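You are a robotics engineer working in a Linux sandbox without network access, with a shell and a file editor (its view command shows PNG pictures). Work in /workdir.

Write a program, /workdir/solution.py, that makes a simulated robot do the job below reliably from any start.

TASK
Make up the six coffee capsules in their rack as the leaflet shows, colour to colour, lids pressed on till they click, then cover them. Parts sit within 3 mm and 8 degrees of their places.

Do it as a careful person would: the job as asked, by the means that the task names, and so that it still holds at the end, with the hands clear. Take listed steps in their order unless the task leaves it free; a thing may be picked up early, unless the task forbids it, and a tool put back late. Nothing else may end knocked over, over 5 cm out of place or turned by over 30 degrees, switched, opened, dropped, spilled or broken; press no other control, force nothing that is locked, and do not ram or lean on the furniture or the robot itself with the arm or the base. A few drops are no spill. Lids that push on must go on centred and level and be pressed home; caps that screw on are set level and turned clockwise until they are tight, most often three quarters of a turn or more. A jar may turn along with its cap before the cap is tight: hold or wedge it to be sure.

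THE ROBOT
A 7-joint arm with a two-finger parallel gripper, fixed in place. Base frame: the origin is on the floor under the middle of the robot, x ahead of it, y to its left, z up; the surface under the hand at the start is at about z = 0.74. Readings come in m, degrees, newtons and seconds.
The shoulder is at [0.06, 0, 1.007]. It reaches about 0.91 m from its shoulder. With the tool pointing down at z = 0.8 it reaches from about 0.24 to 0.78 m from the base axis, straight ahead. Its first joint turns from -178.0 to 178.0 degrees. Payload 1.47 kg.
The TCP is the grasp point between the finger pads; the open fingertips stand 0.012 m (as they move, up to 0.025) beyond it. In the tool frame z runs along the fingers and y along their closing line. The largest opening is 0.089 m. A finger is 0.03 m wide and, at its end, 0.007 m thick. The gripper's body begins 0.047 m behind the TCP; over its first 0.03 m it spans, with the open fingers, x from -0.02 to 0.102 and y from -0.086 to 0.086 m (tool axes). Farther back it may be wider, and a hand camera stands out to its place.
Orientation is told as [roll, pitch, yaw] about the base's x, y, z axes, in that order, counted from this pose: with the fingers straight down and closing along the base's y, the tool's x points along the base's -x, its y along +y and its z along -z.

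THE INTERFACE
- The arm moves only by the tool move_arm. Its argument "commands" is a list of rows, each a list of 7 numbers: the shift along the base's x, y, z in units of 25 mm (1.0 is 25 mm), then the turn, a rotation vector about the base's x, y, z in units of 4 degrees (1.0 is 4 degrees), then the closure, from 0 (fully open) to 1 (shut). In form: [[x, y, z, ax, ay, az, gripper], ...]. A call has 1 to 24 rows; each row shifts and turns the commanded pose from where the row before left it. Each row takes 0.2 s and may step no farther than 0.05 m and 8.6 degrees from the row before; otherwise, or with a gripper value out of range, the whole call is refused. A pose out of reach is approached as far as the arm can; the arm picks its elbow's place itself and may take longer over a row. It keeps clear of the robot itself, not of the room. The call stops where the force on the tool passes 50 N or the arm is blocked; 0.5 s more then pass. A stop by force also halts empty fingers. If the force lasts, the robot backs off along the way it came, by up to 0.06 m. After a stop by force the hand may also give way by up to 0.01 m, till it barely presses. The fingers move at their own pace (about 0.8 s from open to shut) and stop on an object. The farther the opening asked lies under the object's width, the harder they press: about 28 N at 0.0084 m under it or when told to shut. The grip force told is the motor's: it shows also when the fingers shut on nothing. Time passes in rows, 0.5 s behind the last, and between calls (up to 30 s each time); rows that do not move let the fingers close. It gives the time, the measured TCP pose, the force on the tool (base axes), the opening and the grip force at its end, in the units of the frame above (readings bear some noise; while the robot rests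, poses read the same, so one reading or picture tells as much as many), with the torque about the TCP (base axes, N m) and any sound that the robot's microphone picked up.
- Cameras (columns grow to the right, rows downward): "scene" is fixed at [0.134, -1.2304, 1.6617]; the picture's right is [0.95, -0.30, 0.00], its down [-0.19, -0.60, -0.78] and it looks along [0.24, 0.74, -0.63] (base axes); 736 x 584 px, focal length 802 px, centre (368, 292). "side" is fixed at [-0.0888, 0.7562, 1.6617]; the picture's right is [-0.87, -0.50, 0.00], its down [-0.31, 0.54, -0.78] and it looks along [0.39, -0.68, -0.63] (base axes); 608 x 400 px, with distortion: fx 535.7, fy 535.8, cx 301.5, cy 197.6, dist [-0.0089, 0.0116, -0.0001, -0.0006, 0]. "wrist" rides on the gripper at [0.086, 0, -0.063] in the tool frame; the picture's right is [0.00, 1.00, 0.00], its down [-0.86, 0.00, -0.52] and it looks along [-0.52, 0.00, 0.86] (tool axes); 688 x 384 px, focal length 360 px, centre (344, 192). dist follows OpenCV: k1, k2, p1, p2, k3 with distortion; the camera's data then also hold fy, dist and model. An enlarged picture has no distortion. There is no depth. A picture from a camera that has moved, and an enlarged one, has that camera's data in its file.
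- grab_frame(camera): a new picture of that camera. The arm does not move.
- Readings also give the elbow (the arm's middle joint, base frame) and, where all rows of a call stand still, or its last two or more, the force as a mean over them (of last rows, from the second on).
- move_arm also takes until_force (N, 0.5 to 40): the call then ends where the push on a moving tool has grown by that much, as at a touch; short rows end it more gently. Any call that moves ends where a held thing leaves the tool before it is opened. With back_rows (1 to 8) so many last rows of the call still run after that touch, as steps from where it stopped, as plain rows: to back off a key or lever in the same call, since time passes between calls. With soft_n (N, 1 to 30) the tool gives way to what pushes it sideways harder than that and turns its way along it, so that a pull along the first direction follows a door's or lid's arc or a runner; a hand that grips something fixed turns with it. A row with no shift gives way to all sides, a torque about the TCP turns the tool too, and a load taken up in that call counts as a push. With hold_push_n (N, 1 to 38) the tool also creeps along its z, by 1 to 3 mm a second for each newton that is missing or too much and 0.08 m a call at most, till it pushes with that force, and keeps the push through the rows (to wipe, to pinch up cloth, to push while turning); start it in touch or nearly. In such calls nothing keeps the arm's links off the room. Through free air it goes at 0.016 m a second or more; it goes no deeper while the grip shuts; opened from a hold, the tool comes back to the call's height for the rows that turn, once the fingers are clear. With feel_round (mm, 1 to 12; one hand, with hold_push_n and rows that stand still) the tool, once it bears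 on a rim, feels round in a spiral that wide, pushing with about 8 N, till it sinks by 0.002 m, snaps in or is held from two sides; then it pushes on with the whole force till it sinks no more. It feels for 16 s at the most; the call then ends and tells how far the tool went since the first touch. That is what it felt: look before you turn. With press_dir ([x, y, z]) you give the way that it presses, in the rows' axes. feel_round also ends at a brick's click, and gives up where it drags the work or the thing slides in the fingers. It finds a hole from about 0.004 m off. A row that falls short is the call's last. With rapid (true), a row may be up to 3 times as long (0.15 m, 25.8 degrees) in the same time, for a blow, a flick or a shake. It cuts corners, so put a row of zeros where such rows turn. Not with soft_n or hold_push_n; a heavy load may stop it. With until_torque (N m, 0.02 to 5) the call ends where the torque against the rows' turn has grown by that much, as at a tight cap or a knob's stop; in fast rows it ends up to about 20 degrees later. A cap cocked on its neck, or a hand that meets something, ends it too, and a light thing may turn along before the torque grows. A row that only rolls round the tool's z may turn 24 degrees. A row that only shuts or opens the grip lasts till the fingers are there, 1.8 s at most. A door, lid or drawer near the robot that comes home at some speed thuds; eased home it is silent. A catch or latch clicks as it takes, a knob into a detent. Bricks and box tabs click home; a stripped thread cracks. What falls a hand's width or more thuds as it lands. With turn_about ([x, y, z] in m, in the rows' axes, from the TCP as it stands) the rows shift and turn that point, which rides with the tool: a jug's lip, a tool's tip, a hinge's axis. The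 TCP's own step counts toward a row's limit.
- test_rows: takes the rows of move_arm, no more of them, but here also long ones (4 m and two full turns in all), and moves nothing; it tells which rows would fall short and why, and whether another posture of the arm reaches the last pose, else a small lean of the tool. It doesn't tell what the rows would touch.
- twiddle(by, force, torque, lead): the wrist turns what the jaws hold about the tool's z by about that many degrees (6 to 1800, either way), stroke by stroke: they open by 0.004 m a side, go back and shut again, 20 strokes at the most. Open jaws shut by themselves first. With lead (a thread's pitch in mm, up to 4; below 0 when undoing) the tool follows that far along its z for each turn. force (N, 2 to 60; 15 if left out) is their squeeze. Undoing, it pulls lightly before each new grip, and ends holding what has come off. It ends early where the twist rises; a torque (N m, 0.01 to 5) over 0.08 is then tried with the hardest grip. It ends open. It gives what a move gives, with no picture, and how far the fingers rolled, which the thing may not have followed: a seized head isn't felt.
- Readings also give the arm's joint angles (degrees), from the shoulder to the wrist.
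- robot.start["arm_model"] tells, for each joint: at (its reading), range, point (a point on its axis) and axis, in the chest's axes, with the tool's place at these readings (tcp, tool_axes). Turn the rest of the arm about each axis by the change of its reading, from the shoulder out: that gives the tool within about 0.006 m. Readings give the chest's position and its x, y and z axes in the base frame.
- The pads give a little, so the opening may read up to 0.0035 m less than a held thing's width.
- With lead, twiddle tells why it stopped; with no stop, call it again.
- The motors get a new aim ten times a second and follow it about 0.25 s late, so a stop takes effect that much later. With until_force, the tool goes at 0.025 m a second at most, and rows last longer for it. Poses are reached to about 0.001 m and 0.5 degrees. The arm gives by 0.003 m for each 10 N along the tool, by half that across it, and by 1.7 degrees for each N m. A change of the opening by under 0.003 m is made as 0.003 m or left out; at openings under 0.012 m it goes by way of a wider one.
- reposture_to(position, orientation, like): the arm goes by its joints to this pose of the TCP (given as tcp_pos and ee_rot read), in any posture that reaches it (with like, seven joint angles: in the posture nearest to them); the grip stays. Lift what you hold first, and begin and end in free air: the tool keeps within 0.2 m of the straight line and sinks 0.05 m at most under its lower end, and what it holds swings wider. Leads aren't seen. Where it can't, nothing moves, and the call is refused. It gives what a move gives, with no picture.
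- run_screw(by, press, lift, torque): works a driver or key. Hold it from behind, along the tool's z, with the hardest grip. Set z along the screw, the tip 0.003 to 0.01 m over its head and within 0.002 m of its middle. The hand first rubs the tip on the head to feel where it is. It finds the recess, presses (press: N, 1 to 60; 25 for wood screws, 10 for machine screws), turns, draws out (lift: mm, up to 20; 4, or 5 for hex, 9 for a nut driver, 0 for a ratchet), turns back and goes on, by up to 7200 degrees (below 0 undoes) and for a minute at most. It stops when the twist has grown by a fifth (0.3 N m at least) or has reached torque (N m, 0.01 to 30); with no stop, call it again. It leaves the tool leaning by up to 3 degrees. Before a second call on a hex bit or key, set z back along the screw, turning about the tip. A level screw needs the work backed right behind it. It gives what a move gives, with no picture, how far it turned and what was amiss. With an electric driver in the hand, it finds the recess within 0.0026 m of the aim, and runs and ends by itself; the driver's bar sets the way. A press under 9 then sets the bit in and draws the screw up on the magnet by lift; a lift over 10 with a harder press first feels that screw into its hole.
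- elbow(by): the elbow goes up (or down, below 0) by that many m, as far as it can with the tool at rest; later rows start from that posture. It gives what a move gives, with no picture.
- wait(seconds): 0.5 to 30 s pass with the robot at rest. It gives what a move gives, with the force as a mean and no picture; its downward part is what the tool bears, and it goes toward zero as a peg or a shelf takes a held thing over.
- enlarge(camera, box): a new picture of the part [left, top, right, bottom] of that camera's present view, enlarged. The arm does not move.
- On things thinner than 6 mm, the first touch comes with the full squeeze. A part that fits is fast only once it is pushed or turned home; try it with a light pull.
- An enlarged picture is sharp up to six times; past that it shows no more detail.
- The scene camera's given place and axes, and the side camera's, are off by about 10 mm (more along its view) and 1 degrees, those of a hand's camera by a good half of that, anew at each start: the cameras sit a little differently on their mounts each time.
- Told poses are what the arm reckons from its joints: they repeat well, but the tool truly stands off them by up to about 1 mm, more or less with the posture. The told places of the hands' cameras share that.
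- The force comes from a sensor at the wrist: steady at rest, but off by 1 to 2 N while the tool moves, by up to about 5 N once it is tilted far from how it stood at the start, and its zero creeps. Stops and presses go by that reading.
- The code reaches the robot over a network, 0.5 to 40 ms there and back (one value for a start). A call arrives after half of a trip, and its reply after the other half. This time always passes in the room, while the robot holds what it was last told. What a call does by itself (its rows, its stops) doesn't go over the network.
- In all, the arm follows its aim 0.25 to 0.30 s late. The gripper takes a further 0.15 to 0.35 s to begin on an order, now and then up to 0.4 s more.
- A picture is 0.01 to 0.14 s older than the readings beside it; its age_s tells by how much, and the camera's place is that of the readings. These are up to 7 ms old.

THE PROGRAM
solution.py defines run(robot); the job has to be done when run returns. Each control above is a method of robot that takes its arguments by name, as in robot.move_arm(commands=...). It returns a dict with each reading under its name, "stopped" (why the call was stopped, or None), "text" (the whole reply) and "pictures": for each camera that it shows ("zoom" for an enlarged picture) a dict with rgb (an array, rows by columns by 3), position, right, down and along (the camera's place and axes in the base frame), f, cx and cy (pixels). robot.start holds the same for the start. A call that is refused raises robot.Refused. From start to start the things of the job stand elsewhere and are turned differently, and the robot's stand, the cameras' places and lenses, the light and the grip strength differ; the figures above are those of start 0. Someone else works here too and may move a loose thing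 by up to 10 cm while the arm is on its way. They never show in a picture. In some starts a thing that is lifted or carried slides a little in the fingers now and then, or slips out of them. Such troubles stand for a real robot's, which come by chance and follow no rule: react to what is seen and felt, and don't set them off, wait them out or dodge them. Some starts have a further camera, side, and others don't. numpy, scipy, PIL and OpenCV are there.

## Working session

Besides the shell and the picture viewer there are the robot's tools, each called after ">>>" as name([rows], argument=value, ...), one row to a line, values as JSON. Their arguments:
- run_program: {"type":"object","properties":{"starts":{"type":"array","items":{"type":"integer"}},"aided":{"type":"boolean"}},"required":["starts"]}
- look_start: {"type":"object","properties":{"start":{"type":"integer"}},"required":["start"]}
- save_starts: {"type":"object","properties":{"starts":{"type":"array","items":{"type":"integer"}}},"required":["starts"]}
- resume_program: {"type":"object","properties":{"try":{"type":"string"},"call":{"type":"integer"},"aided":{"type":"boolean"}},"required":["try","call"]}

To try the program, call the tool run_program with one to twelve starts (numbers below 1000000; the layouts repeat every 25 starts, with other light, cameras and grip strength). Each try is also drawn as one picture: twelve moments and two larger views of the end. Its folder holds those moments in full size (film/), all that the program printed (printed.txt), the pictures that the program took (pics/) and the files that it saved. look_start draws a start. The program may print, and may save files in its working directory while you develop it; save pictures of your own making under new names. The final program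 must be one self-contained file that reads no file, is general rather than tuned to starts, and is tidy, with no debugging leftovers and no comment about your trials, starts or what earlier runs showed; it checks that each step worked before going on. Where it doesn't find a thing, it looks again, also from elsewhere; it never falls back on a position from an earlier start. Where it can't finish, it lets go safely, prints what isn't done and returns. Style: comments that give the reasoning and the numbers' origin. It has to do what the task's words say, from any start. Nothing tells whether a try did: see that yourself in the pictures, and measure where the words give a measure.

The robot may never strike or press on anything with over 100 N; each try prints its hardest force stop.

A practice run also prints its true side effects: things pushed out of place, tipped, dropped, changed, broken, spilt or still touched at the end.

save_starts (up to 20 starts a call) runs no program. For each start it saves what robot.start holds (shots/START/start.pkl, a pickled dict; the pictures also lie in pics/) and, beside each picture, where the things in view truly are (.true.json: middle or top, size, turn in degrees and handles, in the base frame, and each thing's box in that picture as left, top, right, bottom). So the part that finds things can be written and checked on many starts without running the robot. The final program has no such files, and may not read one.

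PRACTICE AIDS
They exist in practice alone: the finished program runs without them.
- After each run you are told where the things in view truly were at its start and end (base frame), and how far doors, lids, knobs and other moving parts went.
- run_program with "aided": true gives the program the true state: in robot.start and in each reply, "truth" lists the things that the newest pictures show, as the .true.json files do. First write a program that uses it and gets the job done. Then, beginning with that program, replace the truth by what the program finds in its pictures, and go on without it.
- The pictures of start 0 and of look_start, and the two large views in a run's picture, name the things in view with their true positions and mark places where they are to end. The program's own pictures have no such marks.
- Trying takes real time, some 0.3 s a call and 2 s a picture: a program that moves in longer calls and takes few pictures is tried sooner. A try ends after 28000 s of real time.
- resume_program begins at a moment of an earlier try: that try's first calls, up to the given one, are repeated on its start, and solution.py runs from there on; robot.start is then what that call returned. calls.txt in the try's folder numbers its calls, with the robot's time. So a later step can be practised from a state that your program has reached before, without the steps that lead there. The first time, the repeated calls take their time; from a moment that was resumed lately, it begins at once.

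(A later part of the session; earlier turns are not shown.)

```bash
cd /workdir; cat dev/p1_head.py dev/p3_hand.py
```

```text
"""Make up six coffee capsules in their rack, then put the cover over them.

The order is the leaflet's: all cups, all pads, all lids, the cover. Everything
is found with the wrist camera, whose mount is first calibrated on the rack's
printed rings. Each part is looked at before it is taken, measured again in the
fingers above its place, set down by feel and checked afterwards.

Lengths are in metres, angles in degrees unless a name says otherwise.
"""
from contextlib import suppress
from dataclasses import dataclass, replace
from functools import cached_property
from itertools import chain, combinations, permutations, product

import cv2
import numpy as np
from scipy.ndimage import gaussian_filter1d, map_coordinates
from scipy.optimize import least_squares
from scipy.sparse import coo_matrix
from scipy.sparse.csgraph import dijkstra
from scipy.spatial import ConvexHull, cKDTree
from scipy.spatial.transform import Rotation

# ---------------------------------------------------------------------------
# The things of the job. Sizes are measured in calibrated close-up pictures.
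# ---------------------------------------------------------------------------

COLOURS = ("red", "gold", "teal")
NOMINAL_TABLE = 0.74            # from the robot's description; a touch refines it

# The rack's frame: origin in the middle of the metal block's top, y along the
# three colours, the labels toward -x.
HOLES = np.array([[x, y, 0.0] for y in (-0.066, 0.0, 0.066) for x in (-0.030, 0.030)])
HOLE_RADIUS, RING_RADIUS = 0.0185, 0.0251
BLOCK_HALF = (0.0575, 0.0955)
BLOCK_TOP = 0.0222              # above the table
HOLE_DEPTH = 0.012              # the holes end on the wooden base
BASE_X, BASE_HALF_Y = (-0.089, 0.069), 0.107
LABEL_X, LABEL_HALF = -0.0773, (0.009, 0.029)   # on the base, before each row

# The cover's frame: origin in the middle of its lower rim, y along its length.
COVER_HALF = (0.0623, 0.1003)
COVER_HEIGHT, KNOB_TOP = 0.0367, 0.058

# The leaflet's frame: origin in the middle of its foot, x away from the reader.
LEAFLET_HALF, LEAFLET_LENGTH, LEAFLET_SLOPE = 0.21, 0.30, np.radians(65)


@dataclass(frozen=True)
class Kind:
    """A part with a round body to grip. Its frame has the origin under its foot and z along its axis."""
    name: str
    radius: float
    body: tuple                 # the heights between which that body lies
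    painted: tuple              # (radius, height) of the circles where its wall's colour is seen to end
    disc: float                 # radius of the disc on its top, 0 for none
    solids: tuple               # (radius, low, high, surface) of cylinders that look like it
    tips: float                 # how far above its foot the fingertips end
    squeeze: float              # the opening asked lies so far under its width
    mouth: float                # the rim that it has to pass, above the rack's top
    seat: float                 # where its foot comes to rest, above the rack's top

    @property
    def width(self):
        return 2 * self.radius

    @property
    def middle(self):
        return UP * sum(self.body) / 2


# A cup sinks 12 mm into the rack, so the fingers stay above that. A pad has to
# enter its cup before the fingers meet the rim. A lid is held as low as can be.
# A squeeze of 4 mm is the gentlest that still holds, 9 mm the gripper's hardest.
CUP = Kind("cup", 0.0165, (0.0, 0.026), ((0.0164, 0.0005), (0.0161, 0.0255)), 0.0,
           ((0.0163, 0.0, 0.026, "paint"), (0.0145, 0.025, 0.0261, "hollow")),
           tips=0.015, squeeze=0.004, mouth=0.0, seat=-HOLE_DEPTH)
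PAD = Kind("pad", 0.0125, (0.0, 0.019), ((0.0125, 0.0038), (0.0124, 0.0147)), 0.008,
           ((0.0125, 0.0038, 0.0147, "paint"), (0.0123, 0.002, 0.017, "paper"),
            (0.011, 0.0, 0.019, "paper"), (0.008, -0.0001, 0.0191, "paint")),
           tips=0.011, squeeze=0.004, mouth=0.014, seat=-0.0087)
LID = Kind("lid", 0.020, (0.0, 0.010), ((0.020, 0.0002), (0.0195, 0.0098)), 0.0112,
           ((0.020, 0.0, 0.010, "paint"), (0.0112, 0.009, 0.0101, "foil")),
           tips=0.002, squeeze=0.004, mouth=0.014, seat=0.0092)
COVER = Kind("cover", 0.012, (COVER_HEIGHT, KNOB_TOP), ((0.0118, 0.0435), (0.0118, 0.0565)), 0.0,
             ((0.012, 0.0425, KNOB_TOP, "paint"),),
             tips=COVER_HEIGHT + 0.004, squeeze=0.009, mouth=0.0, seat=-HOLE_DEPTH)

UP = np.array([0.0, 0.0, 1.0])
SHOULDER = np.array([0.06, 0.0, 1.007])


def turn(axis, degrees):
    return cv2.Rodrigues(np.eye(3)["xyz".index(axis)] * np.radians(degrees))[0]


def heading(vector):
    return float(np.degrees(np.arctan2(vector[1], vector[0])))


def azimuth(point):
    return heading(point - SHOULDER)


def distance(one, other):
    """How far apart points are, seen from above."""
    return np.linalg.norm((one - other)[..., :2], axis=-1)


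def wrap(degrees, period=360.0):
    return (degrees + period / 2) % period - period / 2


def ramp(values, low, high):
    return np.clip((values - low) / (high - low), 0.0, 1.0)


def circle(count):
    """Level unit vectors, evenly spread."""
    angles = (np.arange(count) + 0.5) * 2 * np.pi / count
    return np.column_stack([np.cos(angles), np.sin(angles), np.zeros(count)])


def lattice(*axes):
    return np.stack(np.meshgrid(*axes, indexing="ij"), -1).reshape(-1, len(axes))


def outside(*excesses):
    """The distance from a solid, given how far points lie beyond each pair of its faces."""
    excess = np.stack(excesses, -1)
    return np.linalg.norm(excess.clip(0), axis=-1) + excess.max(-1).clip(max=0)


def from_box(points, low, high):
    return outside(*np.maximum(np.subtract(low, points), points - high).T)


def from_cylinder(points, radius, height):
    return outside(np.hypot(points[:, 0], points[:, 1]) - radius, np.abs(points[:, 2] - height / 2) - height / 2)


@dataclass(frozen=True, eq=False)
class Pose:
    """A frame: its origin, and its axes as columns."""
    origin: np.ndarray
    axes: np.ndarray

    @staticmethod
    def level(x, y, z, yaw=0.0):
        return Pose(np.array([x, y, z], float), turn("z", yaw))

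    @property
    def yaw(self):
        return heading(self.axes[:, 0])

    @property
    def tilt(self):
        return float(np.degrees(np.arccos(np.clip(self.axes[2, 2], -1, 1))))

    def out(self, points):
        """From this frame to the one it stands in."""
        return np.asarray(points) @ self.axes.T + self.origin

    def into(self, points):
        return (np.asarray(points) - self.origin) @ self.axes

    def __matmul__(self, inner):
        return Pose(self.out(inner.origin), self.axes @ inner.axes)

    def inverse(self):
        return Pose(self.into(np.zeros(3)), self.axes.T)

    def nudged(self, change):
        """Shifted and turned (radians) along its own axes."""
        return self @ Pose(np.asarray(change[:3]), cv2.Rodrigues(np.array(change[3:6], float))[0])


# ---------------------------------------------------------------------------
# The hand
# ---------------------------------------------------------------------------

WIDEST = 0.0889
FINGERS_DOWN = np.diag([-1.0, 1.0, -1.0])
LEANS = range(-30, 71, 10)      # beyond these the camera or the wrist comes down on the table
TRAVEL_HEIGHT = 0.068           # the lowest point on a journey clears the knob, the tallest loose thing


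class Trouble(Exception):
    """A step did not work out; the message says what was seen or felt."""


def finger_reach(gap):
    """How far the fingertips stand beyond the TCP, from touches at these openings."""
    return float(np.interp(gap, [0.0, 0.025, 0.033, 0.040, 0.049, 0.058, 0.071, 0.089],
                           [0.025, 0.0255, 0.0253, 0.0244, 0.0232, 0.022, 0.019, 0.013]))


def hand_points(gap):
    """Points on the hand's outside, in the tool frame."""
    tip, half, width = finger_reach(gap), gap / 2, np.linspace(-0.015, 0.015, 5)
    sides = np.array([-1.0, 1.0])
    return np.vstack([
        lattice(width, np.outer(sides, [half, half + 0.007]).ravel(), [tip + 0.001, tip - 0.008]),
        lattice(width, sides * (half + 0.016), [tip - 0.015, tip - 0.028]),
        lattice(width[::2], sides * (half + 0.030), [-0.012]),                  # the linkage
        lattice(width[::2], sides * (half + 0.045), [-0.025, -0.05]),
        lattice([-0.02, 0.02], np.linspace(-0.07, 0.07, 5), [-0.05, -0.08]),    # the body
        lattice([0.05, 0.075, 0.105], sides * 0.018, [-0.047, -0.08]),          # the camera
        lattice([-0.055], sides * 0.04, [-0.09, -0.14]),                        # the box at its back
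        *(circle(8) * 0.055 - UP * back for back in (0.12, 0.19, 0.26))])       # the wrist


@dataclass(frozen=True, eq=False)
class Stance:
    """A pose of the tool whose closing line is level.

    A lean above zero swings the fingers toward the camera's side.
    """
    point: np.ndarray
    yaw: float
    lean: float = 0.0

    @staticmethod
    def of(pose):
        yaw = heading(pose.axes[:, 1]) - 90
        along = turn("z", -yaw) @ pose.axes[:, 2]
        return Stance(pose.origin, yaw, float(np.degrees(np.arctan2(-along[0], -along[2]))))

    @staticmethod
    def from_polar(bearing, radius, z, swing, lean=0.0):
        return Stance(Pose.level(*SHOULDER[:2], z, bearing).out([radius, 0, 0]), bearing + swing, lean)

    @property
    def polar(self):
        """The same round the shoulder. At a swing of 180 the camera is outermost and the last joint at 0."""
        bearing = azimuth(self.point)
        return np.array([bearing, distance(self.point, SHOULDER), self.point[2], (self.yaw - bearing) % 360, self.lean])

    @cached_property
    def pose(self):
        return Pose(self.point, turn("z", self.yaw) @ turn("y", self.lean) @ FINGERS_DOWN)

    @property
    def reachable(self):
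        """By the arm model, the wrist bends 0.247 behind the TCP and 0.076 off its axis.

        That point can be from 0.134 to 0.645 away from the shoulder. A leaning hand
        turns the elbow aside, and the arm must not be folded so tightly then.
        """
        x, y, z = self.pose.into(SHOULDER)
        _, radius, _, swing, lean = self.polar
        span = np.hypot(np.hypot(x, y) - 0.076, z + 0.247)
        return 0.134 + 0.0015 * abs(lean) < span < 0.636 and radius > 0.185 and 30 <= swing <= 330

    def within_reach(self):
        """The nearest reachable stance at the same bearing and height."""
        bearing, radius, z, swing, lean = self.polar
        moved = (Stance.from_polar(bearing, radius + change, z, np.clip(swing, 31, 329), lean)
                 for change in sorted(np.arange(-60, 61) * 0.005, key=abs))
        return next((stance for stance in moved if stance.reachable), self)

    def is_near(self, other, apart=0.002, degrees=1.0):
        turned = np.hypot(wrap(self.yaw - other.yaw), self.lean - other.lean)
        return np.linalg.norm(self.point - other.point) < apart and turned < degrees

    def shifted(self, by):
        return replace(self, point=self.point + by)

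    def turned(self, by, about):
        return Stance(about + turn("z", by) @ (self.point - about), self.yaw + by, self.lean)

    def backed(self, by):
        return self.shifted(-by * self.pose.axes[:, 2])

    def way_to(self, goal, stride):
        """Stances in even steps round the shoulder: clear of the robot and of the wrist's stop."""
        change = goal.polar - self.polar
        arc = np.radians(change[0]) * max(self.polar[1], goal.polar[1])
        # A row may turn by 8.6 degrees.
        count = max(np.linalg.norm([arc, *change[1:3]]) / stride, np.hypot(change[0] + change[3], change[4]) / 8.0)
        return [Stance.from_polar(*(self.polar + change * share))
                for share in np.linspace(0, 1, int(count) + 2)[1:]]


def pinch(part, yaw, lean, aside):
    """The stance that holds a standing part, that far aside from the middle of the fingers."""
    kind, tips = part.kind, part.kind.tips
    if lean:
        # Leaning fingers dip with one corner, so they take it near that corner, 2 mm above what is below.
        aside = -0.009 * min(lean / 20, 1)
        tips = kind.body[0] + 0.002 + (0.015 + aside) * np.sin(np.radians(lean))
    stance = Stance(part.pose.out(UP * tips), yaw, lean)
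    return stance.shifted(-stance.pose.axes @ [aside, 0, finger_reach(kind.width)])


def clasp(part, yaw, lean, aside, overlap):
    """The stance in which the fingers reach that far over the flanks of a part, however it lies."""
    stance = Stance(part.middle, yaw, lean)
    flank = np.ptp(part.kind.body) / 2 * abs(stance.pose.axes[:, 2] @ part.pose.axes[:, 2])
    return stance.shifted(-stance.pose.axes @ [aside, 0, finger_reach(part.kind.width) + flank - overlap])


def righting_lean(kind, held):
    """The lean at which a part, held as it is, comes upright. A pad may stand on either end."""
    axis = held.axes[:, 2]
    lean = float(np.degrees(np.arctan2(axis[0], -axis[2])))
    # Of the ways round, the one nearest to the middle of the leans that the hand can take.
    middle = (LEANS[0] + LEANS[-1]) / 2
    return middle + wrap(lean - middle, 180 if kind is PAD else 360)


def tilt_left(kind, held):
    """How far from upright a part, held as it is, stays at the best lean."""
    lean = righting_lean(kind, held)
    return max(LEANS[0] - lean, lean - LEANS[-1], 0.0)


def upright(load, foot, yaw):
    """The stance in which a held part stands upright with its foot at that point."""
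    stance = Stance(foot, yaw, righting_lean(load.kind, load.pose))
    return stance.shifted(-stance.pose.axes @ load.pose.origin)
```

```bash
cd /workdir; sed -n 1,340p dev/p7_job.py
```

```text
# ---------------------------------------------------------------------------
# The job
# ---------------------------------------------------------------------------

SURVEY_HEIGHT = 0.38            # above the table; the leaflet is 0.27 tall
LOOK_BACK = 0.08                # from so far behind a grasp, the thing shows clear of the fingers
LOOK_AHEAD = {90: 14, 270: -14}     # by swing: the camera sees so much bearing ahead of the hand, from high up
REAR = 100                      # beyond this bearing the hand comes near the robot's own mast
SWINGS = range(40, 321, 10)
SETBACKS = 10                   # so many troubles in a row end the job


class Job:
    def __init__(self, robot):
        self.arm = Arm(robot)
        self.scene = None
        self.mount, self.tint = np.zeros(6), BEIGE
        self.load = None        # the part in the hand, with its pose in the tool frame
        self.last_seen = None   # where a part was when it last went out of sight
        self.lost = set()       # the sorts of part that a search did not turn up
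        self.setbacks = 0

    # -- Moving and looking ----------------------------------------------------

    def shape(self):
        """Points on the hand and its load, in the tool frame."""
        if self.load is None:
            return hand_points(self.arm.opening)
        return np.vstack([hand_points(self.load.kind.width), self.load.pose.out(self.load.hull)])

    def travel(self, goal):
        # Sent to the very end of its reach, the arm may have come to rest just beyond it.
        for corner in self.scene.route(self.arm.stance.within_reach(), goal, self.shape()):
            self.arm.go(corner, stride=0.03 if self.load else 0.045)
            self.check_hold()

    def carry(self, goal):
        """Travel with a load, by the way on which a slip does least harm if that way is clear."""
        if self.load.kind is not COVER:
            track = self.scene.track(self.arm.stance, goal, self.load)
            note(f"track {len(track)} room {self.scene.room(track, self.shape()):.3f}")  #DBG
            if self.scene.room(track, self.shape()) > 0.005:
                self.arm.go(*track)
                self.check_hold()
                return
        self.travel(goal)

    def is_holding(self):
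        # Empty fingers shut by 4 mm at least; full ones read within 1 mm of the part's width.
        return self.load is not None and abs(self.arm.gap - self.load.kind.width) < 0.0025

    def check_hold(self):
        if self.load and not self.is_holding():
            raise Trouble(f"the {self.load} has left the fingers")

    def choose(self, options, opening, besides=None, approach=True):
        """Of the options (cost, stance), the cheapest once tight room and a turned wrist are paid for; or None.

        With approach, the way in along the fingers and the way out upward have to be free too.
        """
        shape, best = hand_points(opening), (np.inf, None)
        # After a setback, a little chance makes the next attempt differ from the last.
        chance = np.random.default_rng(self.setbacks).random(len(options)) * 2 * max(self.setbacks - 1, 0)
        costs = [cost + abs(stance.polar[3] - 180) / 100 for cost, stance in options] + chance
        for index in np.argsort(costs):
            stance = options[index][1]
            if costs[index] >= best[0]:
                break
            if not stance.reachable or stance.pose.out(shape)[:, 2].min() < self.scene.table:
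                continue
            way = [*(stance.backed(LOOK_BACK * share) for share in (0.15, 0.3, 0.6, 1.0)),
                   stance.shifted(UP * TRAVEL_HEIGHT)] if approach else []
            room = self.scene.room([stance, *way], shape, besides)
            cost = costs[index] + 1500 * max(0.011 - room, 0)
            if room > 0.0005 and cost < best[0]:
                best = (cost, stance)
                self.room = room  #DBG
        note(f"   stance {best[1] and best[1].polar.round(3).tolist()} cost {best[0]:.1f} room {getattr(self, 'room', 0):.3f}")  #DBG
        return best[1]

    def look(self):
        fingertip = self.arm.tool.out([0.015, 0, finger_reach(self.arm.gap)])
        view = View(self.arm.picture(), self.mount, self.tint, fingertip)
        note_view(self)  #DBG
        return view

    def look_from(self, stance):
        """A picture from there, as a list: an empty one if the hand cannot get there."""
        try:
            self.travel(stance)
        except Trouble as trouble:
            print(f"A look is left out: {trouble}.")
            return []
        return [self.look()]

    def looks_at(self, point, away, swings):
        """Pictures of a point from that far off, from as near each of the swings as there is room for."""
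        # The middle of the picture's clear part is 22 degrees back from the camera at (0.086, 0, -0.063).
        target = np.array([0.086 - 0.4 * (away + 0.063), 0.0, away])
        stances = [Stance(point, azimuth(point) + swing, lean) for swing in SWINGS[::2] for lean in (0, 15, 30, 45)]
        stances = [stance.shifted(-stance.pose.axes @ target) for stance in stances]
        for swing in swings:
            options = [(abs(stance.polar[3] - swing) / 10 + stance.lean / 10, stance) for stance in stances]
            stance = self.choose(options, self.arm.opening, approach=False)
            if stance:
                yield from self.look_from(stance)

    def sweep(self, swing):
        """Pictures of the whole table, from high up; each overlaps the next by more than half."""
        middle, radius = Stance(self.scene.rack.origin, 0).polar[:2]
        # The parts stand more to the rack's left than to its right.
        bearings = np.unique(np.clip(middle + np.arange(-47, 62, 18) - LOOK_AHEAD[swing], -REAR, REAR))
        if self.arm.stance.polar[0] > bearings.mean():
            bearings = bearings[::-1]
        height = self.scene.table + SURVEY_HEIGHT
        for bearing in bearings:
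            yield from self.look_from(Stance.from_polar(bearing, np.clip(radius, 0.47, 0.55), height, swing))

    def take_note(self, view):
        """Bring the scene up to date with a picture. Gives the standing parts in it."""
        scene = self.scene
        seen = find_parts(view, scene.table, lambda point: scene.is_open_table(point) and view.shows(point, 0.016))
        cover = find_cover(view, scene.table)
        if cover and scene.is_open_table(cover.middle) and view.shows(cover.middle, COVER.radius):
            seen.append(cover)
        for part in seen:
            # The steeper the view, the surer one kind is told from another.
            part.score -= 0.5 * max(distance(part.middle, view.camera.origin) - 0.1, 0)
        scene.update(view, seen)
        return seen

    # -- Getting to know the table ---------------------------------------------

    def locate_rack(self):
        """Look down from high up, at one bearing after another, until all six rings show."""
        arm, height = self.arm, NOMINAL_TABLE + SURVEY_HEIGHT
        arm.go(arm.stance.shifted(UP * (height - arm.stance.point[2])).within_reach())
        # The work lies somewhere between the hand and straight ahead.
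        likely = arm.stance.polar[0] / 2
        # Where the arm finds no way by its joints, rows will do.
        with suppress(Trouble):
            arm.unwind(Stance.from_polar(np.clip(2 * likely, -75, 75), 0.45, height, 90))
        for swing, ahead in LOOK_AHEAD.items():
            # The rack shows whole over some 20 degrees of bearing.
            bearings = list(range(-90, 91, 15))
            while bearings:
                bearing = bearings.pop(np.abs(np.add(bearings, ahead) - likely).argmin())
                arm.go(Stance.from_polar(bearing, 0.45, height, swing))
                picture = arm.picture()
                view = View(picture, self.mount, table_tint(picture))
                score, rack, rows = find_rack(view, NOMINAL_TABLE + BLOCK_TOP, list(permutations(COLOURS)))
                note(f"rack score {score:.2f}")  #DBG
                # Four rings of a rack that is taken one row off would score 2/3; one row alone scores 1/3.
                if score > 0.75:
                    return Scene(rack, rows)
                if score > 0.3:
                    likely = azimuth(rack.origin)
        raise Trouble("the rack is nowhere to be seen")

    def feel_rack(self, scene):
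        """The height of the rack's top, by a touch of the shut fingers."""
        arm = self.arm
        # Between four holes the top is flat; the camera stays on the side away from the leaflet.
        bearing, radius = Stance(scene.rack.out([0, 0.033, 0]), 0).polar[:2]
        arm.opening = 0.0
        arm.go(Stance.from_polar(bearing, radius, arm.stance.point[2], 90))
        arm.go(Stance.from_polar(bearing, radius, NOMINAL_TABLE + BLOCK_TOP + finger_reach(0) + 0.025, 90))
        # Rigid on rigid: 10 mm a second to find it, then half of that to measure.
        if not arm.feel(arm.stance.shifted(-UP * 0.048), 3, 0.002):
            raise Trouble("the rack's top was not felt")
        arm.go(arm.stance.shifted(UP * 0.003))
        arm.feel(arm.stance.shifted(-UP * 0.006), 3, 0.001)
        top = arm.tool.origin[2] - finger_reach(0)
        arm.go(arm.stance.shifted(UP * 0.1))
        return top

    def survey(self):
        """Find the rack, calibrate the camera on it, and note everything else."""
        arm, scene = self.arm, self.locate_rack()
        top = self.feel_rack(scene)
        arm.opening = WIDEST
        bearing, radius = Stance(scene.rack.origin, 0).polar[:2]
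        pictures = []
        # Turning the hand shows the camera's offset; shifting it shows its turn about the tool.
        for swing, height, aside in ((90, 0.14, 0.05), (70, 0.18, -0.05), (130, 0.2, 0.0), (180, 0.15, 0.06),
                                     (180, 0.17, -0.06), (230, 0.2, 0.0), (270, 0.14, 0.05), (290, 0.18, -0.05)):
            stance = Stance.from_polar(bearing, min(radius, 0.62) - 0.01, top + height, swing)
            arm.go(stance.shifted(stance.pose.axes[:, 1] * aside))
            pictures.append(arm.picture())
        self.tint = np.median([table_tint(picture) for picture in pictures], axis=0)
        found = calibrate(pictures, self.tint, top, scene.rows)
        if found is None:
            raise Trouble("the pictures of the rack do not agree")
        self.mount, scene.rack = found
        scene.table = top - BLOCK_TOP
        note(f"cal {CAL[-1]} top {top:.4f} rack {scene.rack.origin.round(4)} {scene.rack.yaw:.2f} mount {(self.mount * 1e3).round(1)} tint {self.tint}")  #DBG

        self.scene, views = scene, []
        for swing in (90, 270):
            views += self.sweep(swing)
            # The leaflet comes first, so that its drawings are not taken for parts.
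            scene.leaflet, scene.loose = find_leaflet(views, scene.table, scene.rack.origin), []
            for view in views:
                self.take_note(view)
            if scene.leaflet and not any(scene.lacks(place.sort) for place in scene.places):
                break
        scene.mark_field()
        note(f"survey leaflet {CAL[-1]:.2f} {len(scene.loose)} " + ", ".join(f"{p} {p.score:.2f}" for p in scene.loose))  #DBG

    def track_rack(self, view):
        """Refit the rack where it is believed to be; that takes out the arm's own error of a millimetre."""
        scene = self.scene
        outlines = ring_outlines(scene.rows, bool(scene.placed))
        pose, share = fit_pose([view], scene.rack, outlines, (0.003, 0.003, 0, 0, 0, 0.01), (0.004, 0.002, 0.001))
        note(f"rack {share:.2f} {((pose.origin - scene.rack.origin) * 1e3).round(1)} {pose.yaw - scene.rack.yaw:.2f}")  #DBG
        if share > 0.3:
            scene.rack = pose
        return share > 0.3

    def check_rack(self):
        """See that the rack is still where it was, or else find it anew."""
        scene = self.scene
        for view in self.looks_at(scene.rack.origin, 0.22, (180, 90, 270)):
            if self.track_rack(view):
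                return
            score, rack, _ = find_rack(view, scene.table + BLOCK_TOP, [scene.rows], bool(scene.placed))
            if score > 0.6:
                scene.rack = rack
                return
        raise Trouble("the rack is no longer to be seen")

    # -- Finding a part again --------------------------------------------------

    def examine(self, sort, point):
        """Look closely from three sides for such a part, however it lies. Gives it, or None."""
        views = list(self.looks_at(point, 0.11, (90, 180, 270) if self.arm.stance.polar[3] < 180 else (270, 180, 90)))
        part = find_stray(views, self.scene, sort, point) if views else None
        note_stray(self, part, views)  #DBG
        if part is None or part.score < (FAINT if self.scene.place_of(part) else PLAIN):
            return None
        self.scene.admit(part)
        return part

    def hints(self, view, sort):
        """Where a picture suggests that such a part may be, the likeliest first."""
        scene = self.scene
        # A part lies about 2 cm above the table, on average over what it may have fallen on.
        level = scene.table + 0.02 + sort[0].body[0]
        spots = [view.on_plane(centre, level)
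                 for centre in patches(view, unexplained(view, scene, sort), level, 4e-5, 3e-3)]
        hints = [find_stray([view], scene, sort, spot) for spot in spots
                 if scene.is_in_front(spot) and scene.within_field(spot) > -0.2]
        hints += [seen_seated(view, scene, place) for place in scene.open_places(sort)
                  if view.shows(scene.seated(place).middle, sort[0].radius)]
        note("hints " + ", ".join(f"{h.score:.2f} {(scene.rack.into(h.middle) * 1e3).round()}" for h in hints))  #DBG
        return [hint.middle for hint in sorted(hints, key=lambda hint: -hint.score) if hint.score > FAINT]

    def search(self, sort):
        """Look for a missing part: where one was last seen, from higher up, at the rack, all over the table."""
        scene, near, examined = self.scene, self.last_seen, []
        self.last_seen = None
        nearby = [] if near is None else [self.looks_at(near, 0.17, [180]), self.looks_at(near, 0.27, [90, 270])]
        for view in chain(*nearby, self.looks_at(scene.rack.origin, 0.2, [180]), self.sweep(270), self.sweep(90)):
            self.take_note(view)
            for hint in self.hints(view, sort)[:3] if scene.lacks(sort) else []:
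                if scene.lacks(sort) and all(distance(hint, other) > 0.015 for other in examined):
                    examined.append(hint)
                    self.examine(sort, hint)
            if not scene.lacks(sort):
                self.lost.discard(sort)
                return
        self.lost.add(sort)
        raise Trouble(f"a {Part(*sort, None)} is nowhere to be seen")

    def confirm(self, part):
        """Look at a standing part from close by. Gives it as it is now."""
        scene, view = self.scene, self.look()
        alike = [other for other in self.take_note(view) if other.sort == part.sort and other in scene.loose]
        found = min(alike, key=lambda other: distance(other.middle, part.middle), default=None)
        note(f"saw {found} {found and (round(found.score, 2), found.middle.round(4))} mouth {found and round(mouth_shows([view], found.pose), 2)}")  #DBG
        # A cup that lies, or stands on its head, has much the same outline but no rim.
        if found and found.score > 0.7 and (found.kind is not CUP or rim_shows(view, found.pose) > RIM):
            return found
        doubted = found or part
        scene.loose = [other for other in scene.loose if other is not doubted]
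        self.last_seen = doubted.middle
        found = None if doubted.is_gone_from(view) else self.examine(part.sort, doubted.middle)
        if found not in scene.loose:
            raise Trouble(f"the {part} is no longer where it was")
        return found

    # -- Picking up ------------------------------------------------------------

    def plan_grasp(self, part):
        """The best stance and opening to take a part with; None if the hand finds no room."""
        yaws = azimuth(part.middle) + np.array(SWINGS)
        if part.standing:
            # Out of reach or room it is taken with a lean, and then has to be put down and taken again: the 10.
            options = [(abs(aside) * 500, pinch(part, yaw, 0, aside)) for yaw in yaws for aside in (0, -0.006, 0.006)]
            options += [(10 + lean / 5, pinch(part, yaw, lean, 0))
                        for yaw in np.arange(yaws[0], yaws[-1], 2.5) for lean in range(12, 61, 8)]
        else:
            # The fingers close on its flanks, across its axis. It is righted by what is left of the leans.
            if 12 < part.pose.tilt < 168:
                yaws = heading(part.pose.axes[:, 2]) + np.array([-6, 0, 6, 174, 180, 186])
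            stances = [(overlap, aside, clasp(part, yaw, lean, aside, overlap)) for yaw in yaws for lean in LEANS[:-2]
                       for aside in (0, -0.005, 0.005, -0.009, 0.009) for overlap in (0.011, 0.008, 0.005)]
            options = [(max(tilt_left(part.kind, stance.pose.inverse() @ part.pose) - 30, 0) + abs(stance.lean) / 10
                        + abs(aside) * 500 + (0.011 - overlap) * 2000, stance) for overlap, aside, stance in stances]
        for opening in part.kind.width + np.array([0.012, 0.006]):
            stance = self.choose(options, opening, part)
            if stance:
                return stance, opening
        return None

    def take(self, part):
        """Pick a part up; or, if it is hemmed in, one of its neighbours."""
        arm, scene = self.arm, self.scene
        neighbours = sorted(scene.loose, key=lambda other: distance(other.middle, part.middle))
        for each in [other for other in neighbours if other.gaps(part.middle[None])[0] < 0.05]:
            plan = self.plan_grasp(each)
            if plan:
                break
        else:
            raise Trouble(f"the hand finds no room at the {part}")
        grasp, arm.opening = plan
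        self.travel(grasp.backed(LOOK_BACK))
        if each.standing:
            each = self.confirm(each)
            plan = self.plan_grasp(each)
            if plan is None:
                raise Trouble(f"the hand finds no room at the {each}")
            grasp, arm.opening = plan
            if not arm.stance.is_near(grasp.backed(LOOK_BACK), 0.012, 20):
                self.travel(grasp.backed(LOOK_BACK))
        self.pick(each, grasp)

    def pick(self, part, grasp):
        """From behind the grasp: go in by feel, grip and lift."""
        arm, opening = self.arm, self.arm.opening
```

```bash
cd /workdir; sed -n 340,660p dev/p7_job.py
```

```text
        arm, opening = self.arm, self.arm.opening
        self.scene.loose.remove(part)
        self.last_seen = part.middle
        arm.go(grasp.backed(0.035))
        arm.feel(grasp, 4, 0.005)
        if np.linalg.norm(arm.tool.origin - grasp.point) < 0.004:
            arm.grip(part.kind.width - part.kind.squeeze)
            # The closing fingers centre the part between them.
            held = arm.tool.inverse() @ part.pose
            self.load = replace(part, pose=replace(held, origin=held.origin - held.out(part.kind.middle) * [0, 1, 0]))
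        if not self.is_holding():
            self.load = None
            arm.grip(opening)
            arm.go(grasp.backed(LOOK_BACK))
            raise Trouble(f"the fingers missed the {part}")
        if part.standing:
            self.measure_load(self.look(), sideways=True)
        arm.go(grasp.shifted(UP * TRAVEL_HEIGHT), stride=0.02)
        self.check_hold()

    def measure_load(self, view, sideways):
        """Refit the held part. Until it is lifted it can only be off sideways; after that it slides downward."""
        tool, load = self.arm.tool, self.load
        if load.kind is COVER:
            twist = cover_twist(view, tool @ load.pose)
            note(f"twist {twist:.1f}")  #DBG
            load.pose = load.pose @ Pose.level(0, 0, 0, twist)
        before = tool @ load.pose
        frame = Pose(before.origin, turn("z", self.arm.stance.yaw))
        turned = frame.inverse() @ before

        def outlines(view, pose):
            return [(image, outline.moved(turned)) for image, outline in load.outlines(view, pose @ turned)]

        slack = (0.003, 0, 0, 0, 0, 0) if sideways else (0, 0, 0.004, 0, 0, 0)
        pose, share = fit_pose([view], frame, outlines, slack, (0.007, 0.005, 0.003, 0.0015, 0.001))
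        note(f"load {share:.2f} shift {(frame.into(pose.origin) * 1e3).round(1)} yaw {pose.yaw - frame.yaw:.1f}")  #DBG
        # From this angle a small part's sheen can mislead by 1 mm, so less than that is not taken for a shift.
        if share > 0.2 and (load.kind is COVER or np.linalg.norm(pose.origin - frame.origin) > 0.0013):
            load.pose = tool.inverse() @ pose @ turned

    # -- Putting down ----------------------------------------------------------

    def lower(self, stance, free):
        """Down to a stance by feel, slowly from the height free above it. Gives how far above it the hand stays."""
        arm = self.arm
        if not arm.feel(stance.shifted(UP * free), 4, 0.005):
            arm.feel(stance, 4, 0.0015)
        self.check_hold()
        return arm.tool.origin[2] - stance.point[2]

    def seat(self, home, depth):
        """From above: work the load down by that depth past the rim that it has to pass. Tells whether it went."""
        arm = self.arm
        force, torque = arm.force, arm.torque
        short = self.lower(home, depth + 0.004)
        note(f"touch {self.load} short {short * 1e3:.1f} of {depth * 1e3:.1f}")  #DBG
        for attempt in range(4):
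            # Heights are known to 1.5 mm, so once a twist has not helped, over half the way will do.
            if short < (0.25 if attempt < 2 else 0.45) * depth:
                break
            # Friction may hold a part on a chamfer. If it is round, a twist sets it sliding.
            arm.ease_down(arm.tool.out(self.load.middle), 10 if attempt and self.load.kind is not COVER else 0)
            self.check_hold()
            short = arm.tool.origin[2] - home.point[2]
            note(f"eased {self.load} short {short * 1e3:.1f} force {(arm.force - force).round(1)} torque {(arm.torque - torque).round(3)}")  #DBG
            if attempt and short > 0.45 * depth and (arm.force - force)[2] > 2.5:
                # It is caught on one side, and the torque tells on which. What goes in has to move away
                # from there, what goes over has to move toward it; the chamfers are 1.3 mm wide.
                caught = turn("z", heading(np.cross(UP, arm.torque - torque)))[:, 0]
                step = caught * (0.0013 if self.load.kind in (LID, COVER) else -0.0013)
                home = replace(home, point=np.append(arm.tool.origin[:2], home.point[2]) + step)
                # The first 3 mm of the lift only take the push off.
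                arm.go(arm.stance.shifted(UP * 0.008))
                arm.go(home.shifted(UP * (short + 0.005)))
                short = self.lower(home, short + 0.003)
                note(f"again {self.load} short {short * 1e3:.1f}")  #DBG
        return short < 0.45 * depth

    def let_go(self):
        arm = self.arm
        self.last_seen = arm.tool.out(self.load.middle)
        width, self.load = self.load.kind.width, None
        arm.grip(width + 0.009)
        arm.go(arm.stance.backed(0.03), stride=0.015)
        arm.go(arm.stance.backed(LOOK_BACK - 0.03))

    def set_down(self):
        """Stand the load on a free spot within easy reach, as nearly upright as the hand can lean.

        Tilted by less than some 45 degrees, a part falls on its foot when it is let go.
        """
        scene, load = self.scene, self.load
        shape, hull, spots = self.shape(), load.pose.out(load.hull), scene.ground(0.03)
        radius = np.hypot(*load.hull[:, :2].T).max()
        # Clear of other things and of the field's border, where the arm is neither folded nor stretched.
        costs = (10 * ramp(scene.gaps(spots) - radius, 0.05, 0.01) + 10 * ramp(scene.within_field(spots), 0.06, 0.0)
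                 + 40 * np.maximum(np.abs(distance(spots, SHOULDER) - 0.53) - 0.07, 0)
                 + 3 * distance(spots, self.arm.tool.origin))
        free = np.flatnonzero((scene.gaps(spots) > radius + 0.008) & (scene.within_field(spots) > 0))
        best, options = free[np.argsort(costs[free])[:20]], []
        for lean in {float(np.clip(righting_lean(load.kind, load.pose), LEANS[0], LEANS[-1])), *LEANS}:
            tilt = abs(righting_lean(load.kind, load.pose) - lean)
            # A steep lean outward would fold the arm and turn the wrist over; to the side it does neither.
            for index, swing in product(best, (180, 150, 210, 120, 240) if lean < 25 else (110, 250, 90, 270)):
                stance = Stance(spots[index], azimuth(spots[index]) + swing, lean)
                # Where a finger's corner meets the table first, the part has a little way to fall.
                lowest, foot = ((points @ stance.pose.axes[2]).min() for points in (shape, hull))
                offset = np.append((stance.pose.axes @ load.middle)[:2], lowest - 0.0001)
                options.append((costs[index] + tilt + 1000 * (foot - lowest), stance.shifted(-offset)))
        stance = self.choose(options, load.kind.width + 0.009)
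        if stance is None:
            raise Trouble(f"there is no room to put the {load} down")
        self.carry(stance.shifted(UP * TRAVEL_HEIGHT))
        # A tilted cover meets the table early with one edge, and has to be eased level.
        if self.lower(stance.shifted(-UP * 0.005), 0.013) > 0.011:
            self.arm.ease_down(stance.point)
        self.let_go()

    def insert(self, place):
        """Lower the load into its place by feel, let go once it is well in, and look that it is there."""
        arm, scene, load, kind = self.arm, self.scene, self.load, place.kind

        def entering(swing):
            mouth = scene.rack.out(place.spot + UP * kind.mouth)
            stance = upright(load, mouth, azimuth(mouth) + swing)
            askew = wrap(scene.rack.yaw - (stance.pose @ load.pose).yaw, 180) if kind is COVER else 0.0
            return upright(load, mouth, stance.yaw + askew)

        # It waits at the height at which it is carried.
        hover = UP * (TRAVEL_HEIGHT - BLOCK_TOP - kind.mouth)
        stance = self.choose([(0, entering(swing).shifted(hover)) for swing in SWINGS], kind.width + 0.009)
        if stance is None:
            raise Trouble(f"the hand finds no room at the {load}'s place")
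        swing = stance.polar[3]
        self.carry(stance)
        view = self.look()
        self.measure_load(view, sideways=False)
        # Through the cover the rings show too faintly.
        if kind is not COVER and not self.track_rack(view):
            raise Trouble("the rack is not where it was")
        stance = entering(swing)
        if not arm.stance.is_near(stance.shifted(hover), 0.003, 1.0):
            arm.go(stance.shifted(hover))
        # Down to its seat, but not so far that the fingertips meet the rim of a hole or a cup.
        depth = kind.mouth - kind.seat
        if kind in (CUP, PAD):
            tips = stance.pose.out(hand_points(kind.width))[:, 2].min()
            depth = min(depth, tips - scene.rack.origin[2] - kind.mouth - 0.0005)
        arm.heard_click = False
        if not self.seat(stance.shifted(-UP * depth), depth):
            scene.doubt_below(place)
            raise Trouble(f"the {load} does not go into its place")
        self.let_go()
        self.check_place(place)

    def check_place(self, place):
        """See that a part which has just been let go sits in its place."""
        scene, view = self.scene, self.look()
        part = scene.seated(place)
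        if place.kind is COVER:
            # The block leaves it 2.5 mm of play each way, which across the corner is more than the task allows.
            found = find_cover(view, part.pose.origin[2])
            note(f"cover after {found and (found.score, scene.rack.into(found.middle).round(4), wrap(found.pose.yaw - scene.rack.yaw, 180))}")  #DBG
            place.filled = bool(found) and distance(found.middle, part.middle) < 0.0025
        else:
            note(f"placed {part} {seen_seated(view, scene, place).score:.2f}")  #DBG
            is_open = place.kind is not CUP or rim_shows(view, part.pose) > RIM
            place.filled = is_open and seen_seated(view, scene, place).score > FAINT
        if not place.filled:
            raise Trouble(f"the {part} does not seem to sit in its place")
        self.take_note(view)

    def press(self, place):
        """Push a lid home with the shut fingertips, harder step by step until it clicks."""
        arm, scene = self.arm, self.scene
        top = scene.rack.out(place.spot + UP * (LID.seat + LID.body[1]))
        on_lid = Stance(top + UP * finger_reach(0), azimuth(top) + arm.stance.polar[3])
        if distance(arm.stance.point, top) > 0.01:
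            self.travel(on_lid.backed(LOOK_BACK))
        arm.grip(0.0)
        arm.go(on_lid.shifted(UP * 0.008))
        rest = arm.force
        if arm.feel(on_lid.shifted(-UP * 0.006), 3, 0.002):
            first = arm.tool.origin[2]  #DBG
            # The arm gives about 1 mm for 2.2 N. Push fits take up to 35 N; the arm stops at 50 N.
            for _ in range(12):
                push = arm.force - rest
                if push[2] > 40 or (arm.heard_click and push[2] > 6):
                    break
                arm.follow([arm.stance.shifted([*push[:2] * 1.5e-4, -0.002])])
            note(f"press first {(first - on_lid.point[2]) * 1e3:.1f} last {(arm.tool.origin[2] - on_lid.point[2]) * 1e3:.1f} push {push.round(1)} {arm.heard_click}")  #DBG
        place.clicked, arm.heard_click = arm.heard_click, False
        arm.go(on_lid.backed(0.015), stride=0.015)
        arm.go(on_lid.backed(0.05))
        if not place.clicked:
            # It is taken off again and put on anew.
            place.filled = False
            scene.loose.append(replace(scene.seated(place), standing=False))
            raise Trouble(f"the {place.colour} lid did not click")

    # -- The leaflet's steps ---------------------------------------------------

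    def undone(self):
        return [place for place in self.scene.places if not place.filled or (place.kind is LID and not place.clicked)]

    def step(self):
        """Do the next thing that the table calls for."""
        scene = self.scene
        due = [place for place in self.undone() if place.kind is self.undone()[0].kind]
        unpressed = [place for place in due if place.filled]
        waiting = [part for place in due for part in scene.waiting(place.sort)]
        # After a search in vain the other parts go first, since they may hide the lost one.
        missing = [place.sort for place in due if scene.lacks(place.sort) and not (waiting and place.sort in self.lost)]
        if unpressed:
            self.press(unpressed[0])
        elif missing:
            note(f"== search {Part(*missing[0], None)}")  #DBG
            self.search(missing[0])
        else:
            # What lies astray comes first, since it may be in the way; then the nearest.
            part = min(waiting, key=lambda part: (part.standing, distance(part.middle, SHOULDER)))
            note(f"== take {part} {part.standing}")  #DBG
            self.take(part)
            # Leaning fingers would meet the rim of a hole or a cup; the cover's knob is far above it.
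            straight = abs(self.arm.stance.lean) < 5 or part.kind is COVER
            if self.load.sort == part.sort and self.load.standing and straight:
                self.insert(scene.open_places(part.sort)[0])
            else:
                self.set_down()

    def recover(self):
        """After a trouble: get clear and empty the hand."""
        arm = self.arm
        if self.load and not self.is_holding():
            self.last_seen = np.append(arm.tool.out(self.load.middle)[:2], self.scene.table + 0.02)
            self.load = None
        rise = self.scene.table + TRAVEL_HEIGHT - arm.tool.out(self.shape())[:, 2].min()
        if rise > 0.005:
            arm.go(arm.stance.shifted(UP * rise).within_reach(), stride=0.02)
        if self.load:
            self.untwist()
            self.set_down()

    def untwist(self):
        """Steep leans wind the arm up toward its joints' stops; high above the table it can unwind."""
        arm = self.arm
        if not arm.is_twisted:
            return
        high = Stance.from_polar(arm.stance.polar[0], 0.45, self.scene.table + SURVEY_HEIGHT, 180)
        try:
            self.travel(high)
        except Trouble:
            # A joint is at its stop already. The way by the joints may dip by 0.05, so there has to be room for that.
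            if self.load or arm.tool.out(self.shape())[:, 2].min() < self.scene.table + TRAVEL_HEIGHT + 0.05:
                raise
        arm.unwind(high)

    def work(self):
        """Step by step, until all is done or the steps lead nowhere."""
        least, upset, fruitless = len(self.undone()), False, 0
        while self.undone() and self.setbacks < SETBACKS and fruitless < 3 * SETBACKS:
            try:
                if upset:
                    self.recover()
                self.untwist()
                # Troubles that keep coming may be those of a rack that has moved.
                if upset and self.setbacks % 3 == 2:
                    self.check_rack()
                upset = False
                self.step()
            except Trouble as trouble:
                print(f"Setback: {trouble}.")
                note_trouble(self, trouble)  #DBG
                self.setbacks, upset = self.setbacks + 1, True
            fruitless += 1
            if len(self.undone()) < least:
                least, self.setbacks, fruitless = len(self.undone()), 0, 0

    def withdraw(self):
        """Leave the hand empty, open and well above everything."""
        arm = self.arm
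        if self.scene:
            try:
                self.recover()
            except Trouble as trouble:
                print(f"Setback: {trouble}.")
        if self.is_holding():
            # With no free spot to be reached, it is put on whatever lies below.
            arm.feel(arm.stance.shifted(-UP * SURVEY_HEIGHT), 3, 0.003)
            self.let_go()
        arm.go(arm.stance.shifted(UP * max(NOMINAL_TABLE + 0.25 - arm.stance.point[2], 0.0)).within_reach())
        arm.grip(WIDEST)


def run(robot):
    job = Job(robot)
    for _ in range(3):
        try:
            job.survey()
            job.work()
            break
        except Trouble as trouble:
            print(f"The table could not be surveyed: {trouble}.")
    try:
        job.withdraw()
    except Trouble as trouble:
        print(f"The hand could not be withdrawn: {trouble}.")
    if job.scene is None:
        print("Not done: no part has been placed.")
    elif job.undone():
        print("Not done: " + ", ".join(str(job.scene.seated(place)) for place in job.undone()) + ".")
    else:
        print("Done: six cups, pads and clicked lids are in the rack, under the cover.")
```

```bash
cd /workdir; wc -l runs/035_start18/calls.txt; sed -n 1,5p runs/035_start18/calls.txt; awk '{print}' runs/035_start18/calls.txt | cut -c1-170 | awk 'NR>=470 && NR<=560'; ls runs/035_start18/pics | tail -5; ls runs/035_start18/film
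```

```text
726 runs/035_start18/calls.txt
1 1.0 s move_arm
2 2.4 s reposture_to
3 3.5 s move_arm
4 3.5 s grab_frame
5 5.6 s move_arm
470 566.6 s grab_frame
471 571.0 s move_arm
472 571.9 s move_arm
473 571.9 s grab_frame
474 574.5 s move_arm
475 574.5 s grab_frame
476 577.1 s move_arm
477 577.1 s grab_frame
478 581.3 s move_arm
479 582.1 s move_arm
480 583.0 s move_arm
481 584.2 s move_arm
482 585.0 s move_arm
483 585.9 s move_arm
484 586.9 s move_arm
485 587.6 s move_arm
486 587.6 s grab_frame
487 590.9 s move_arm
488 591.9 s move_arm
489 591.9 s grab_frame
490 594.5 s move_arm
491 594.5 s grab_frame
492 597.2 s move_arm
493 597.2 s grab_frame
494 601.5 s move_arm
495 602.2 s move_arm
496 603.2 s move_arm
497 604.5 s move_arm
498 605.2 s move_arm
499 606.2 s move_arm
500 607.3 s move_arm
501 609.5 s move_arm
502 609.5 s grab_frame
503 611.5 s move_arm
504 612.6 s move_arm
505 612.6 s grab_frame
506 616.5 s move_arm
507 617.5 s move_arm
508 617.5 s grab_frame
509 620.6 s move_arm
510 621.4 s move_arm
511 621.4 s grab_frame
512 622.1 s move_arm
513 625.3 s move_arm
514 625.3 s grab_frame
515 630.0 s move_arm
516 630.9 s move_arm
517 631.9 s move_arm
518 633.2 s move_arm
519 633.9 s move_arm
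520 634.9 s move_arm
521 636.0 s move_arm
522 636.7 s move_arm
523 636.7 s grab_frame
524 639.9 s move_arm
525 641.0 s move_arm
526 641.0 s grab_frame
527 643.8 s move_arm
528 643.8 s grab_frame
529 646.5 s move_arm
530 647.4 s move_arm
531 647.4 s grab_frame
532 650.0 s move_arm
533 653.0 s move_arm
534 654.1 s move_arm
535 655.1 s move_arm
536 655.9 s move_arm
537 657.0 s move_arm
538 658.7 s move_arm
539 660.8 s move_arm
540 660.8 s grab_frame
541 664.8 s move_arm
542 665.7 s move_arm
543 665.7 s grab_frame
544 669.0 s move_arm
545 669.0 s grab_frame
546 672.2 s move_arm
547 672.2 s grab_frame
548 676.4 s move_arm
549 677.3 s move_arm
550 678.3 s move_arm
551 679.5 s move_arm
552 680.3 s move_arm
553 681.2 s move_arm
554 682.4 s move_arm
555 684.3 s move_arm
556 684.3 s grab_frame
557 686.5 s move_arm
558 687.4 s move_arm
559 687.4 s grab_frame
560 691.6 s move_arm
770_wrist.png
775_wrist.json
775_wrist.png
781_wrist.json
781_wrist.png
00_0s.png
01_35s.png
02_74s.png
03_107s.png
04_156s.png
05_216s.png
06_339s.png
07_467s.png
08_617s.png
09_721s.png
10_849s.png
11_965s.png
```

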